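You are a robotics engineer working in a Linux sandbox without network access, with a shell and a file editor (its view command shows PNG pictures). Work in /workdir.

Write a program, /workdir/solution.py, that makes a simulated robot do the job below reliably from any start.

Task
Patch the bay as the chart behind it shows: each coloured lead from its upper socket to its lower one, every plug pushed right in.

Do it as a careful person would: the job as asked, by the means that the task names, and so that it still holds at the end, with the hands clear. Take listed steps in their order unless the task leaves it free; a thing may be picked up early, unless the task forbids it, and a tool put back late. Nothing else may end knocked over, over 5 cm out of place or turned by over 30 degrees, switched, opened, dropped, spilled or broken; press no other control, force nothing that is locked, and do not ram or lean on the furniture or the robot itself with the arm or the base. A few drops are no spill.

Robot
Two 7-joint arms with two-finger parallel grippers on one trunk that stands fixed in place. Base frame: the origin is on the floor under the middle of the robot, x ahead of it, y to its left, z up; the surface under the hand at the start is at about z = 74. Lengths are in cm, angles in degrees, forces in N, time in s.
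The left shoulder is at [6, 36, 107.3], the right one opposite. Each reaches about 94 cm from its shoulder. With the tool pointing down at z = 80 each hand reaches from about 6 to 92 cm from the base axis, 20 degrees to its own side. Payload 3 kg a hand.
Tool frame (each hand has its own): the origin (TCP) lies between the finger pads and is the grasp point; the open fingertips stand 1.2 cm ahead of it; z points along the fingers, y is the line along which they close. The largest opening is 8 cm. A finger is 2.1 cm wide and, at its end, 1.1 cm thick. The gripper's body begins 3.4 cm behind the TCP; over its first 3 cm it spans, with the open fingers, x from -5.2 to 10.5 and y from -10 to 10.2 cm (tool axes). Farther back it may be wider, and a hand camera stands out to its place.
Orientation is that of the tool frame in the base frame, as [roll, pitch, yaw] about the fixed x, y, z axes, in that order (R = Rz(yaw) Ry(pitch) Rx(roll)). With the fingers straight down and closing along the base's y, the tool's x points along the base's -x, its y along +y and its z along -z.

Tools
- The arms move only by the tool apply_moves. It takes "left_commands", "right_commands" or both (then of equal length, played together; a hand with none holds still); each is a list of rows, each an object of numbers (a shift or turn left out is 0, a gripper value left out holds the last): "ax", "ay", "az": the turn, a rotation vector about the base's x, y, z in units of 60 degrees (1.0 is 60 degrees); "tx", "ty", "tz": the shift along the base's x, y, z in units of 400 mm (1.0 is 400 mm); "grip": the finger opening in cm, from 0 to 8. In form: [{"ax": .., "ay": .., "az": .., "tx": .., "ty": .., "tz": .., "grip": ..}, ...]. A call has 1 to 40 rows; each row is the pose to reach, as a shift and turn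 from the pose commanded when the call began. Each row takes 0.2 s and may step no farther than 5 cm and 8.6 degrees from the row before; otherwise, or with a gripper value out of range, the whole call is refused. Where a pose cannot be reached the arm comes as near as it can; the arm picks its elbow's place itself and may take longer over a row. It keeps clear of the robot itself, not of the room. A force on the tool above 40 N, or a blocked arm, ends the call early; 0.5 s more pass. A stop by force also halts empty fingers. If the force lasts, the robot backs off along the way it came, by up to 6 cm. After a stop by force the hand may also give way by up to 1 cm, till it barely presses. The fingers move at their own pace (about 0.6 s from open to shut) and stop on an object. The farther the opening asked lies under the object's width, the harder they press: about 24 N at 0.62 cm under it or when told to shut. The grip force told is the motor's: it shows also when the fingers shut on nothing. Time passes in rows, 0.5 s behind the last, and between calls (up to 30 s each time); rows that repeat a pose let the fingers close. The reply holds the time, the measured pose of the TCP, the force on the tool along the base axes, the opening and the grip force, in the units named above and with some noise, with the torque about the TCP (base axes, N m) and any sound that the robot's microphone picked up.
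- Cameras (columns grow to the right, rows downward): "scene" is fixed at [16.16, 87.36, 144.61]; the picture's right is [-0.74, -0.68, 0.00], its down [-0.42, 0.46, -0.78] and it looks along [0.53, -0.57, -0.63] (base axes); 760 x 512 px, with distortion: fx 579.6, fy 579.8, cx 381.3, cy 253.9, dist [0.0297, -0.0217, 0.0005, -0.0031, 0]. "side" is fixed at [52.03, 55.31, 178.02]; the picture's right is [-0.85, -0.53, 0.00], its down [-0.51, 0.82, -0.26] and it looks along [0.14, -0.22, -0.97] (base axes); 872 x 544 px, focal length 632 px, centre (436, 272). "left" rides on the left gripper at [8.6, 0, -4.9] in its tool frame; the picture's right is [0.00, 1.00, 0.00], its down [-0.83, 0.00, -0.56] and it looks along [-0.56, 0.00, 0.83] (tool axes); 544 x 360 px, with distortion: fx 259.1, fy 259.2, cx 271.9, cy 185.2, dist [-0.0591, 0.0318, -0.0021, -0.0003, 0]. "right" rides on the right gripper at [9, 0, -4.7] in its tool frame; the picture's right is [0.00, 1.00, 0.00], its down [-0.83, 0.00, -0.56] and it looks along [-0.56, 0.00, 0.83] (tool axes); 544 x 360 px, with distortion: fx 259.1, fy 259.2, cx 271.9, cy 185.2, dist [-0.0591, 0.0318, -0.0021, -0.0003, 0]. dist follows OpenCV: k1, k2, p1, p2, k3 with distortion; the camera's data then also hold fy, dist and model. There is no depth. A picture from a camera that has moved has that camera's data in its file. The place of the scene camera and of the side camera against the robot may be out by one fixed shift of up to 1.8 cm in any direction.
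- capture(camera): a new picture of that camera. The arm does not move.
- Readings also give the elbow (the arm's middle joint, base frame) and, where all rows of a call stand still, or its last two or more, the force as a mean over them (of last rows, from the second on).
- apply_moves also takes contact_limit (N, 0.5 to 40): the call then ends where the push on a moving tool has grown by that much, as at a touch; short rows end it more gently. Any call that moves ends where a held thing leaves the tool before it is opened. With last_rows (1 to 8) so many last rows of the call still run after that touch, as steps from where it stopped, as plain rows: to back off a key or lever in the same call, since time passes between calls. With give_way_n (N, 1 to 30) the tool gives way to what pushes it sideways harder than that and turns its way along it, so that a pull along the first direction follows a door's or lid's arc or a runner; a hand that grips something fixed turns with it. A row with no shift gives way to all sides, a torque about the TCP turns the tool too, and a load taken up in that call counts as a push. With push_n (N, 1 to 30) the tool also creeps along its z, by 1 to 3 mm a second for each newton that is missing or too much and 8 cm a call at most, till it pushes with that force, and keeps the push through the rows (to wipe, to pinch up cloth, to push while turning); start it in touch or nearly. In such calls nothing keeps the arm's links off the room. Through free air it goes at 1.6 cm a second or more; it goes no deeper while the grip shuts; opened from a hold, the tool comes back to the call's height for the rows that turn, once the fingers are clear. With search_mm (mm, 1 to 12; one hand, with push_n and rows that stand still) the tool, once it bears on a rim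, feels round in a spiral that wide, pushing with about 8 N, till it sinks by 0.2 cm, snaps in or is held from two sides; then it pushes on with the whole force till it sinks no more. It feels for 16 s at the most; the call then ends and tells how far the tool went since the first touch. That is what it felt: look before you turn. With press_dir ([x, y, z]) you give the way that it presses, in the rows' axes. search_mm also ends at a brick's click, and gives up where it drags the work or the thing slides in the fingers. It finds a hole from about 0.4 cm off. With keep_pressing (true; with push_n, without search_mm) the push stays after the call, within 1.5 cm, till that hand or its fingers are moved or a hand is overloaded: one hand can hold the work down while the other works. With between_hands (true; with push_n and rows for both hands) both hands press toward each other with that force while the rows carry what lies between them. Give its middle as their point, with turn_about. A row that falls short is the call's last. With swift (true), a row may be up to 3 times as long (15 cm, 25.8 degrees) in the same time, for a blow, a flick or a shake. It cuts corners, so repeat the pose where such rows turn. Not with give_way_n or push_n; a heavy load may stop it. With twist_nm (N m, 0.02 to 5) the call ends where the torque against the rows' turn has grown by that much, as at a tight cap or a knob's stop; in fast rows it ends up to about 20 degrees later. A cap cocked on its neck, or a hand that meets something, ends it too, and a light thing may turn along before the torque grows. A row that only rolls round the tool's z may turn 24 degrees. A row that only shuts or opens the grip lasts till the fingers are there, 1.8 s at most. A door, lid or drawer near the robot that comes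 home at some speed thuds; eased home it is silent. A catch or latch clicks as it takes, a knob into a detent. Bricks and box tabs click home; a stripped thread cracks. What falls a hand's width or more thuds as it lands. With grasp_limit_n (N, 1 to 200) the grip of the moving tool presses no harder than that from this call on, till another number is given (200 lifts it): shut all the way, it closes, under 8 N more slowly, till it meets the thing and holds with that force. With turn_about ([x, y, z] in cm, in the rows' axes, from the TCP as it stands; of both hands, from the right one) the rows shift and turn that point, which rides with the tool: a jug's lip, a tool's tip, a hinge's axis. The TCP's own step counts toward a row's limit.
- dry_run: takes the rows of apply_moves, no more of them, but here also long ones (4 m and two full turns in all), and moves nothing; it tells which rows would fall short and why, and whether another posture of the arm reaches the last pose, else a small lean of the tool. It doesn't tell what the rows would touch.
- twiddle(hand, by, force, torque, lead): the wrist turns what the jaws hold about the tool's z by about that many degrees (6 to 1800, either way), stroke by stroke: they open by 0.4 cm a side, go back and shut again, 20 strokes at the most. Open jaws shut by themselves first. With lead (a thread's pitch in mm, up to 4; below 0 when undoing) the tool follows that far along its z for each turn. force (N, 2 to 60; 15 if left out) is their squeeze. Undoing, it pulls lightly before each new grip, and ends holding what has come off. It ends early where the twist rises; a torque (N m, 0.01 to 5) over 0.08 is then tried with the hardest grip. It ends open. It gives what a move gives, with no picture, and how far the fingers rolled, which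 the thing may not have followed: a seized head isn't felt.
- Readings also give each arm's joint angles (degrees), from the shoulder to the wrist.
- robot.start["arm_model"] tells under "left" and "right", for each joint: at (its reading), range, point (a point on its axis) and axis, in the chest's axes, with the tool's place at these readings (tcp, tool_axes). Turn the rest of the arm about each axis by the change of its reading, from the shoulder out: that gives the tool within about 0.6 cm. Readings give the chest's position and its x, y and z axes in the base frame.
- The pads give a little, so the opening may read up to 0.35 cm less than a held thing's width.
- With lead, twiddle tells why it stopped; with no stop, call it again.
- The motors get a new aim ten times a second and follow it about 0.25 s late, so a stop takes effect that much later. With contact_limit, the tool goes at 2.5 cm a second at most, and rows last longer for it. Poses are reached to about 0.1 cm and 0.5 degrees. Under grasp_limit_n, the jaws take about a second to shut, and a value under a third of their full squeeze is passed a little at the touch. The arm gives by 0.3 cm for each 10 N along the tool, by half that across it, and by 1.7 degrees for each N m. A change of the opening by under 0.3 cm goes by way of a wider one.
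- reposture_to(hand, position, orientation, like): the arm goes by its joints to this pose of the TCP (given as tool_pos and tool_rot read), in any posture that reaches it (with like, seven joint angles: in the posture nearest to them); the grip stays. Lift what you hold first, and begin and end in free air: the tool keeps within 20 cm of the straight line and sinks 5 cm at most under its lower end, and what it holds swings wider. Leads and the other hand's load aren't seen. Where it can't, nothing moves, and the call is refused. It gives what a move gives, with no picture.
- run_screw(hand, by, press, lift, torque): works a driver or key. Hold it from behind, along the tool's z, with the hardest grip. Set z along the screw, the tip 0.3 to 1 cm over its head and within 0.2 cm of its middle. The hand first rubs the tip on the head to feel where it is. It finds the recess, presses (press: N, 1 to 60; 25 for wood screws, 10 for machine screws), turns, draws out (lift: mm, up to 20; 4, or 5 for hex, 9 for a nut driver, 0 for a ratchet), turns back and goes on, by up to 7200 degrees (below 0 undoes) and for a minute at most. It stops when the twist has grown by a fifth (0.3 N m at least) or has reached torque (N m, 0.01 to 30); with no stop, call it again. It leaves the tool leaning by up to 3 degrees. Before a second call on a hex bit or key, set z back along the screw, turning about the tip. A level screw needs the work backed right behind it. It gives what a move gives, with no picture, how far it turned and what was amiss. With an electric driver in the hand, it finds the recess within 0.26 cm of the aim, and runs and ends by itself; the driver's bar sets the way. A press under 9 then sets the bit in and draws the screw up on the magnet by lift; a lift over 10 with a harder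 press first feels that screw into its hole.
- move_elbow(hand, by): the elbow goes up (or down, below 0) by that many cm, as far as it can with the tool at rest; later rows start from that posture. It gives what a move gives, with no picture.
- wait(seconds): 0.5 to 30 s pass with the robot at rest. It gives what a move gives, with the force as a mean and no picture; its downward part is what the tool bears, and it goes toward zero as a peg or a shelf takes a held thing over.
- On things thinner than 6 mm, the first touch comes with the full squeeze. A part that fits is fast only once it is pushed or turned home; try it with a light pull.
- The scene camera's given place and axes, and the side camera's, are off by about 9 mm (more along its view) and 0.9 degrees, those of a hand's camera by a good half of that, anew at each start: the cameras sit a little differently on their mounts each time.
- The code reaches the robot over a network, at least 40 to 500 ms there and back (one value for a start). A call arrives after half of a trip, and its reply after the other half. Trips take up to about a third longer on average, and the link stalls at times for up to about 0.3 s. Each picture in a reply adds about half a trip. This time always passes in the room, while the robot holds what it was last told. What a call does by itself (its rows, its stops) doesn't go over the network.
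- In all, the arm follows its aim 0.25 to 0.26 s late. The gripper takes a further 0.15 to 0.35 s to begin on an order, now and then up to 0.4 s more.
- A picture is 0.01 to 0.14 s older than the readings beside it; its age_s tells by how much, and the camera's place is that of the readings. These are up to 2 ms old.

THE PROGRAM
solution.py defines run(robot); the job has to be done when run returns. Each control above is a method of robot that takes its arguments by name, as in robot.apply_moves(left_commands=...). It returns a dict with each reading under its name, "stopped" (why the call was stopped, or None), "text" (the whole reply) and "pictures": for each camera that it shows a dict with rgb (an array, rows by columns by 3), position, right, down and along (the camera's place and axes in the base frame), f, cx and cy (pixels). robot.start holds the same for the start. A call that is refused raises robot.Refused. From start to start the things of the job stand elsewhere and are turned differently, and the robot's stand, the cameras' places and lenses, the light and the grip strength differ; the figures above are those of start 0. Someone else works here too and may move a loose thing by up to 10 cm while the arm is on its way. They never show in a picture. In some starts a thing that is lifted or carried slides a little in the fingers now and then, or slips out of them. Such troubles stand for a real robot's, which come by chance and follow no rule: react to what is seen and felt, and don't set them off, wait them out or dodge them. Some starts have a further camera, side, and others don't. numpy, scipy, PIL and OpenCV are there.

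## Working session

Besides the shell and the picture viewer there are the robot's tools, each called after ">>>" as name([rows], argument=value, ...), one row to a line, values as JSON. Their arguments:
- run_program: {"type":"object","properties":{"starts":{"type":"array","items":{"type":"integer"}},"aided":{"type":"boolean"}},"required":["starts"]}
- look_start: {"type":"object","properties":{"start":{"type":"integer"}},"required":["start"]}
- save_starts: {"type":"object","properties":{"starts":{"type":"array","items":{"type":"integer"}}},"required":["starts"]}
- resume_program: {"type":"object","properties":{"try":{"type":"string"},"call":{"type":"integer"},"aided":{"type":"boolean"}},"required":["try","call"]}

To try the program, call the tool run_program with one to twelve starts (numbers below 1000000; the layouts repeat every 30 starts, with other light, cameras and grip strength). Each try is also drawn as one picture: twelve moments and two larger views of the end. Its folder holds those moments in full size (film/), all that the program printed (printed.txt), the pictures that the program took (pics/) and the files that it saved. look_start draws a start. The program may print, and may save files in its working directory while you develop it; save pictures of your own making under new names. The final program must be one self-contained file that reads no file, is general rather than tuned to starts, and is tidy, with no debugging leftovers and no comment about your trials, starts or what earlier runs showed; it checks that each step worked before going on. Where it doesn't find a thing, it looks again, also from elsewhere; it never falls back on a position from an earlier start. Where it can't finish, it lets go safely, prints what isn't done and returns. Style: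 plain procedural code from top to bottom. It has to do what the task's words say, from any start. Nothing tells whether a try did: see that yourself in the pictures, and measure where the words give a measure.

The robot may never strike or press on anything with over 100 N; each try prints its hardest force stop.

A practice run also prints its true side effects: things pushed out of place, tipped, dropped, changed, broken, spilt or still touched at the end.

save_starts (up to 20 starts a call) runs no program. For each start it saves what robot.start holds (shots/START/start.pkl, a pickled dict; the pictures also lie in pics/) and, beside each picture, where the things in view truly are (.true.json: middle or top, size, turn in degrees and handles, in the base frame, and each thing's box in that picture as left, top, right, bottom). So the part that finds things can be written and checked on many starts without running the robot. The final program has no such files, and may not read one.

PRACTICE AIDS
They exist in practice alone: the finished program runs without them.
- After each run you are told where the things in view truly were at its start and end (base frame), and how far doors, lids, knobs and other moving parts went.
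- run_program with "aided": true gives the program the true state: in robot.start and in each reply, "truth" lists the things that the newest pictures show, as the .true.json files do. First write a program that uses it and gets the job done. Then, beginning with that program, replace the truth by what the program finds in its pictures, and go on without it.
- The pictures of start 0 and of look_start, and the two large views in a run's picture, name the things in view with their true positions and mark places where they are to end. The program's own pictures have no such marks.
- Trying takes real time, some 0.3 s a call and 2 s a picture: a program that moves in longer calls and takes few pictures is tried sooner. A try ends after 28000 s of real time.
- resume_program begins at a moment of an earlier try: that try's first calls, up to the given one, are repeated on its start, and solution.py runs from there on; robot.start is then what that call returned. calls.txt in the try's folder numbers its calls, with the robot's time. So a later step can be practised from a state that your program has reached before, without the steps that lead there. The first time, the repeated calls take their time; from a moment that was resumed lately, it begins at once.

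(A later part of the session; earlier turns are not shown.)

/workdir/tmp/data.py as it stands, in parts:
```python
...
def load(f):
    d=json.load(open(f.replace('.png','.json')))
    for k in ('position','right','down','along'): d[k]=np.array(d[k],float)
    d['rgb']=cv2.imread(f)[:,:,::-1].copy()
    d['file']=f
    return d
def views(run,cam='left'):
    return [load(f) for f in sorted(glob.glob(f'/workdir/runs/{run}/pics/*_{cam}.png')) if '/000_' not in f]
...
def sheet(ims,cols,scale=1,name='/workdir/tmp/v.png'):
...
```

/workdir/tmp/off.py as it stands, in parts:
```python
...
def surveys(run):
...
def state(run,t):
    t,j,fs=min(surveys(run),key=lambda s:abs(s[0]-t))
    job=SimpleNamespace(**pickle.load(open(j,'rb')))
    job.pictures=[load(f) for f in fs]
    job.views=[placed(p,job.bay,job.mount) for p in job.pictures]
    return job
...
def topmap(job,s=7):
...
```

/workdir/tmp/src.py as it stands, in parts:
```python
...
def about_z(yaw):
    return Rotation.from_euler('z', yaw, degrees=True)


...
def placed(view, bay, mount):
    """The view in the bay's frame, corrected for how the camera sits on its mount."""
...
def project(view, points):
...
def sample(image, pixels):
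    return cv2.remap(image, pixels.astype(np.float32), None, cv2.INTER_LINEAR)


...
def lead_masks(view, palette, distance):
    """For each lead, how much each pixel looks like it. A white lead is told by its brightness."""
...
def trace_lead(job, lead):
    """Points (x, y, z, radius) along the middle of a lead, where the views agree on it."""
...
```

View /workdir/tmp/v.png

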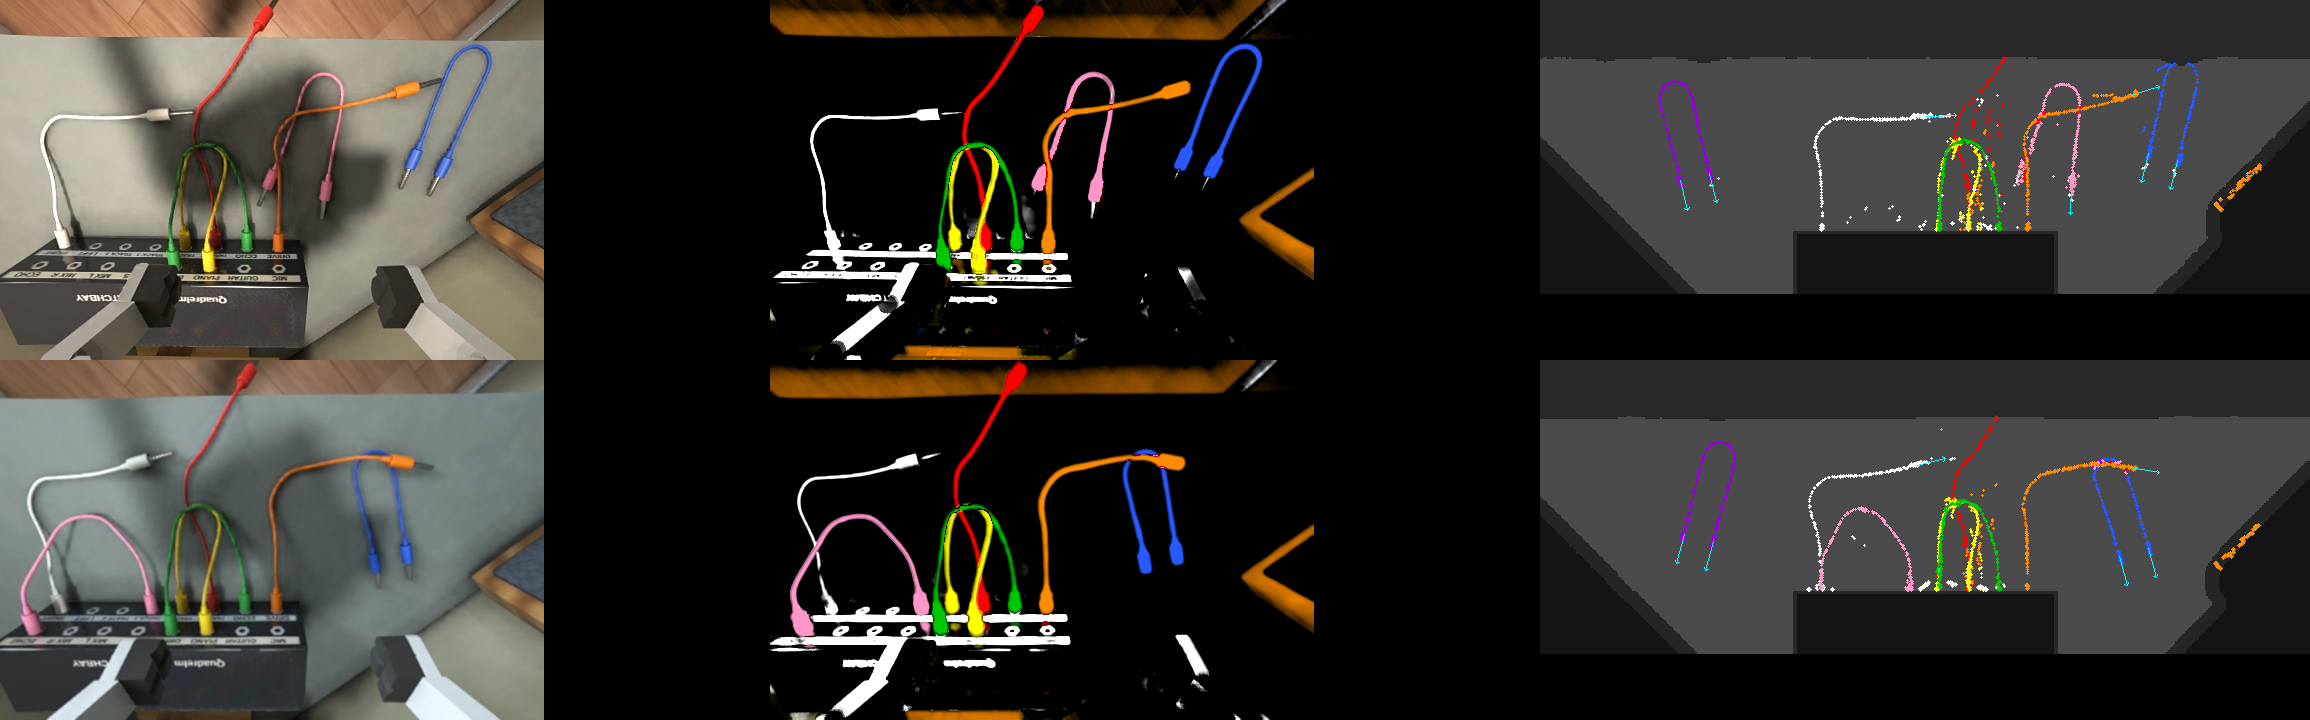

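```bash
cd /workdir && cat > tmp/t6.py <<'E'
from off import *
ims=[]
for run,t in (('014_start0',641),('014_start3',698)):
    job=state(run,t)
    masks=[lead_masks(v,job.palette,33) for v in job.views]
    job.maps=[list(zip(job.views,m)) for m in zip(*masks)]
    job.traces=[trace_lead(job,l) for l in range(1)]
    print(job.traces[0][job.traces[0][:,1]>13])
    for k in (0,1):
        ims+=[cv2.resize(job.views[k]['rgb'][:240,150:450],None,fx=2,fy=2),cv2.resize(masks[k][0][:240,150:450]*255,None,fx=2,fy=2)]
    ims+=[topmap(job,5)]
sheet(ims,5,0.7)
E
cd tmp && python3 t6.py | head -40
```

```text
[[-18.63  22.19   0.15  -0.01]
 [-18.69  22.12   0.39  -0.01]
 [-18.66  21.88   0.63  -0.01]
 [-18.82  22.2    0.39  -0.01]
 [-17.87  16.75   0.39  -0.01]
 [-17.8   17.05   0.15  -0.01]
 [-17.83  17.11   0.27  -0.01]
 [-17.89  21.77   0.15  -0.01]
 [-18.04  21.88   0.15  -0.01]
 [-17.92  21.81   0.51  -0.01]
 [-17.42  16.5    0.15  -0.01]
 [-17.61  16.56   0.39  -0.01]
 [-17.69  16.88   0.15  -0.01]
 [-17.74  16.7    0.39  -0.01]
 [-16.65  16.08   0.51  -0.01]
 [-16.78  16.54   0.15  -0.01]
 [-16.77  16.23   0.51  -0.01]
 [-16.56  16.07   0.39  -0.01]
 [-16.48  16.32   0.15  -0.01]
 [-12.39  14.62   0.87  -0.01]
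 [-11.96  14.43   0.51  -0.01]
 [-11.86  14.45   0.63  -0.01]
 [-11.57  14.18   1.11  -0.01]
 [-11.46  14.45   0.39  -0.01]
 [-11.77  14.48   0.75  -0.01]
 [-11.54  14.7    0.51  -0.01]
 [-11.34  14.54   0.75  -0.01]
 [-11.29  14.63   0.63  -0.01]
 [-10.62  14.47   1.11  -0.01]
 [-10.37  14.15   0.87  -0.01]
 [-10.51  14.34   1.23  -0.01]
 [-10.15  14.46   1.11  -0.01]
 [-10.07  14.65   1.11  -0.01]
 [ -9.7   14.42   1.11  -0.01]
 [ -9.28  14.18   1.11  -0.01]
 [ -9.19  14.21   1.23  -0.01]
 [ -9.16  14.28   1.47  -0.01]
 [ -8.86  14.23   1.47  -0.01]
 [ -8.49  14.13   1.35  -0.01]]
[[-19.4   24.88   0.51  -0.01]
```

View /workdir/tmp/v.png

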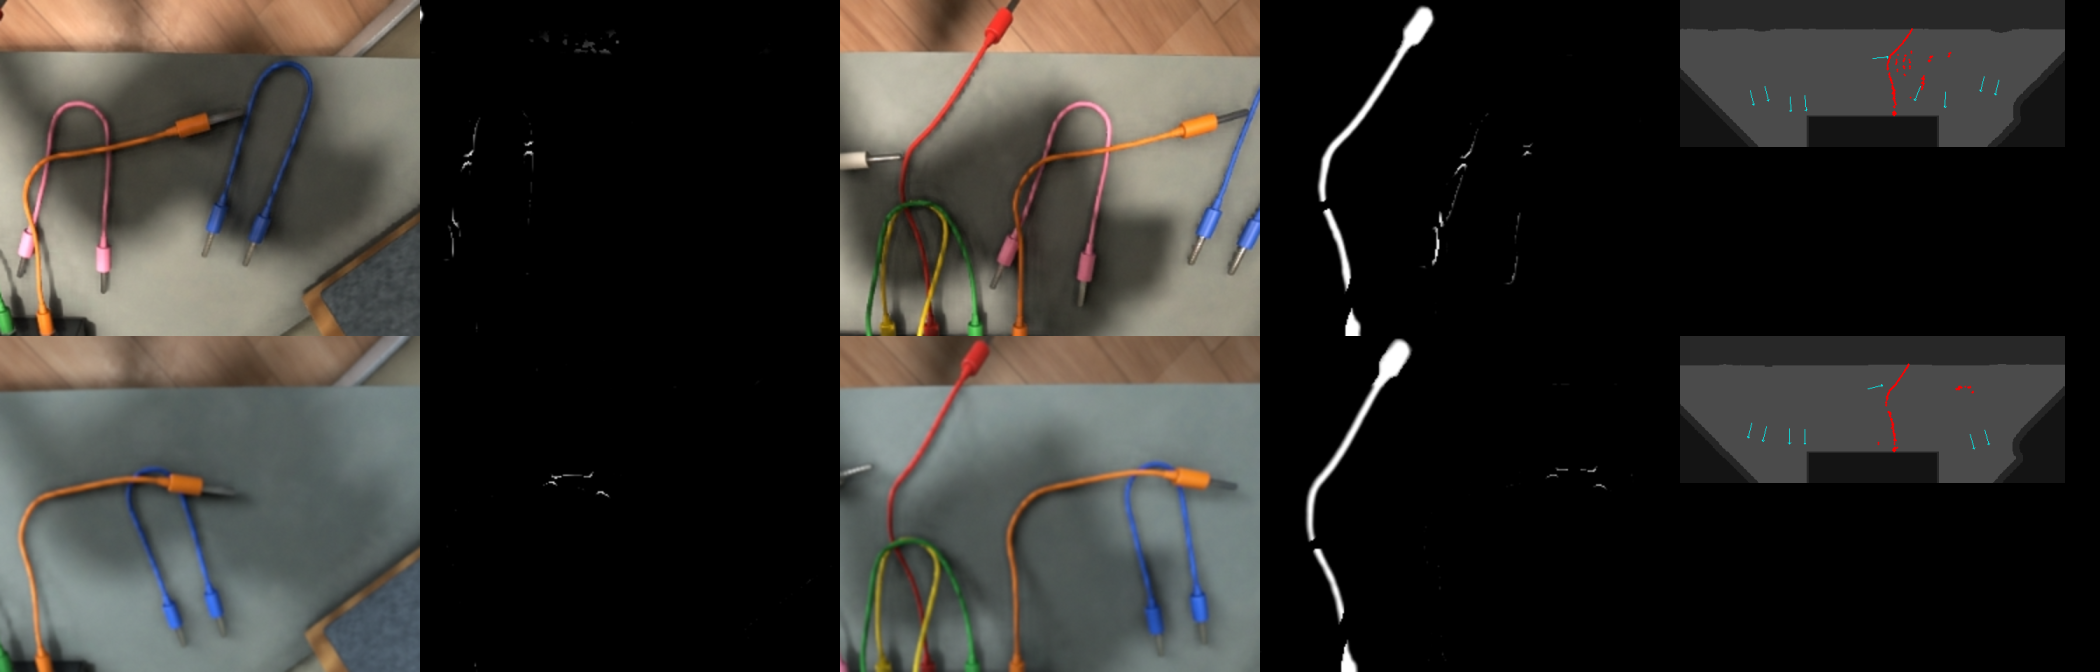

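```bash
cd /workdir && cat > tmp/t7.py <<'E'
from off import *
def bay_top(view, margin, yaw=0, cell=0.05):
    x, y = np.mgrid[0.4 - margin:6 + margin:cell, -8 - margin:8 + margin:cell]
    places = np.dstack([x, y, 0 * x + 10]) @ about_z(yaw).as_matrix().T
    return sample(view['rgb'].min(2).astype(np.float32), project(view, places))
ims=[]
for run in ('014_start0','014_start3'):
    S=surveys(run)
    job=state(run,0);ref=bay_top(job.views[2],0)
    ims+=[bay_top(job.views[2],3)]
    for t,j,fs in S[:30:1]:
        v=placed(load(fs[2]),job.bay,job.mount)
        best=(-1,)
        for yaw in np.arange(-2,10,0.25):
            sc=cv2.matchTemplate(bay_top(v,4,yaw),ref,cv2.TM_CCOEFF_NORMED)
            i,k=np.unravel_index(sc.argmax(),sc.shape)
            if sc.max()>best[0]: best=(sc.max(),yaw,i*0.05-4,k*0.05-4)
        print(run,t,np.round(best,2))
    ims+=[bay_top(v,3)]
sheet(ims,2)
E
cd tmp && time python3 t7.py
```

```text
014_start0 34.1 [1. 0. 0. 0.]
014_start0 122.8 [0.97 0.25 0.05 0.  ]
014_start0 195.2 [0.95 0.   0.05 0.  ]
014_start0 257.6 [0.95 0.   0.05 0.  ]
014_start0 328.6 [0.97 0.   0.   0.  ]
014_start0 375.4 [0.96 0.25 0.05 0.  ]
014_start0 449.1 [0.97 0.   0.05 0.  ]
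014_start0 531.4 [0.97 0.25 0.   0.  ]
014_start0 570.5 [0.96 0.25 0.05 0.  ]
014_start0 641.3 [0.97 0.   0.   0.  ]
014_start0 685.2 [ 0.96  5.75 -1.55 -0.7 ]
014_start0 729.5 [ 0.96  5.5  -1.55 -0.7 ]
014_start0 785.4 [ 0.96  5.75 -1.55 -0.75]
014_start0 842.7 [ 0.96  5.75 -1.55 -0.7 ]
014_start0 899.8 [ 0.96  5.5  -1.5  -0.7 ]
014_start0 955.9 [ 0.96  5.75 -1.55 -0.7 ]
014_start0 1011.6 [ 0.96  5.75 -1.55 -0.7 ]
014_start0 1066.7 [ 0.96  5.75 -1.5  -0.7 ]
014_start0 1111.9 [ 0.96  5.75 -1.5  -0.7 ]
014_start0 1164.4 [ 0.97  5.75 -1.55 -0.7 ]
014_start0 1222.4 [ 0.97  5.75 -1.55 -0.7 ]
014_start0 1277.5 [ 0.96  5.75 -1.5  -0.7 ]
014_start0 1333.1 [ 0.97  5.75 -1.55 -0.7 ]
014_start0 1389.0 [ 0.97  5.75 -1.55 -0.7 ]
014_start0 1447.7 [ 0.96  5.75 -1.55 -0.7 ]
014_start0 1506.4 [ 0.96  5.5  -1.5  -0.7 ]
014_start0 1591.6 [ 0.96  5.75 -1.5  -0.7 ]
014_start0 1674.3 [ 0.96  5.75 -1.5  -0.7 ]
014_start0 1760.2 [ 0.96  5.75 -1.55 -0.7 ]
014_start0 1850.9 [ 0.96  5.75 -1.5  -0.7 ]
014_start3 37.3 [1. 0. 0. 0.]
014_start3 126.0 [0.98 0.   0.   0.05]
014_start3 199.7 [ 0.98 -0.25  0.    0.05]
014_start3 262.1 [0.98 0.   0.   0.05]
014_start3 342.0 [ 0.98  0.   -0.05  0.  ]
014_start3 403.4 [ 0.98 -0.25  0.    0.  ]
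014_start3 474.3 [0.98 0.   0.   0.  ]
014_start3 543.3 [0.98 0.   0.   0.  ]
014_start3 611.2 [0.98 0.   0.   0.  ]
014_start3 698.4 [ 0.99 -0.25  0.05  0.05]
014_start3 749.5 [ 0.97 -0.25  0.15  0.  ]
014_start3 765.9 [ 0.97 -0.25  0.1   0.  ]
014_start3 781.6 [ 0.98 -0.25  0.    0.  ]
014_start3 824.8 [0.99 0.   0.1  0.  ]
014_start3 905.1 [ 0.98 -0.75  0.2   0.1 ]
014_start3 971.4 [ 0.98 -0.5   0.2   0.1 ]
014_start3 1010.4 [ 0.97 -0.75  0.25  0.1 ]
014_start3 1073.0 [ 0.98 -0.75  0.25  0.1 ]
014_start3 1151.0 [ 0.98 -1.25  0.3   0.15]
014_start3 1227.5 [ 0.98 -0.75  0.4   0.1 ]
014_start3 1290.2 [ 0.98 -1.    0.4   0.1 ]
014_start3 1365.5 [ 0.99 -0.5   0.55  0.05]
014_start3 1441.5 [ 0.98 -0.5   0.5   0.05]
014_start3 1477.8 [ 0.98 -0.5   0.5   0.05]
014_start3 1517.6 [ 0.98 -0.75  0.6   0.05]
014_start3 1554.8 [ 0.99 -0.5   0.55  0.05]
014_start3 1591.4 [ 0.98 -0.5   0.55  0.05]
014_start3 1627.8 [ 0.99 -0.25  0.55  0.  ]
014_start3 1668.0 [ 0.98 -0.5   0.6   0.05]
014_start3 1705.0 [0.98 0.   0.6  0.  ]
real	2m16.234s
user	1m43.920s
sys	0m33.487s
```

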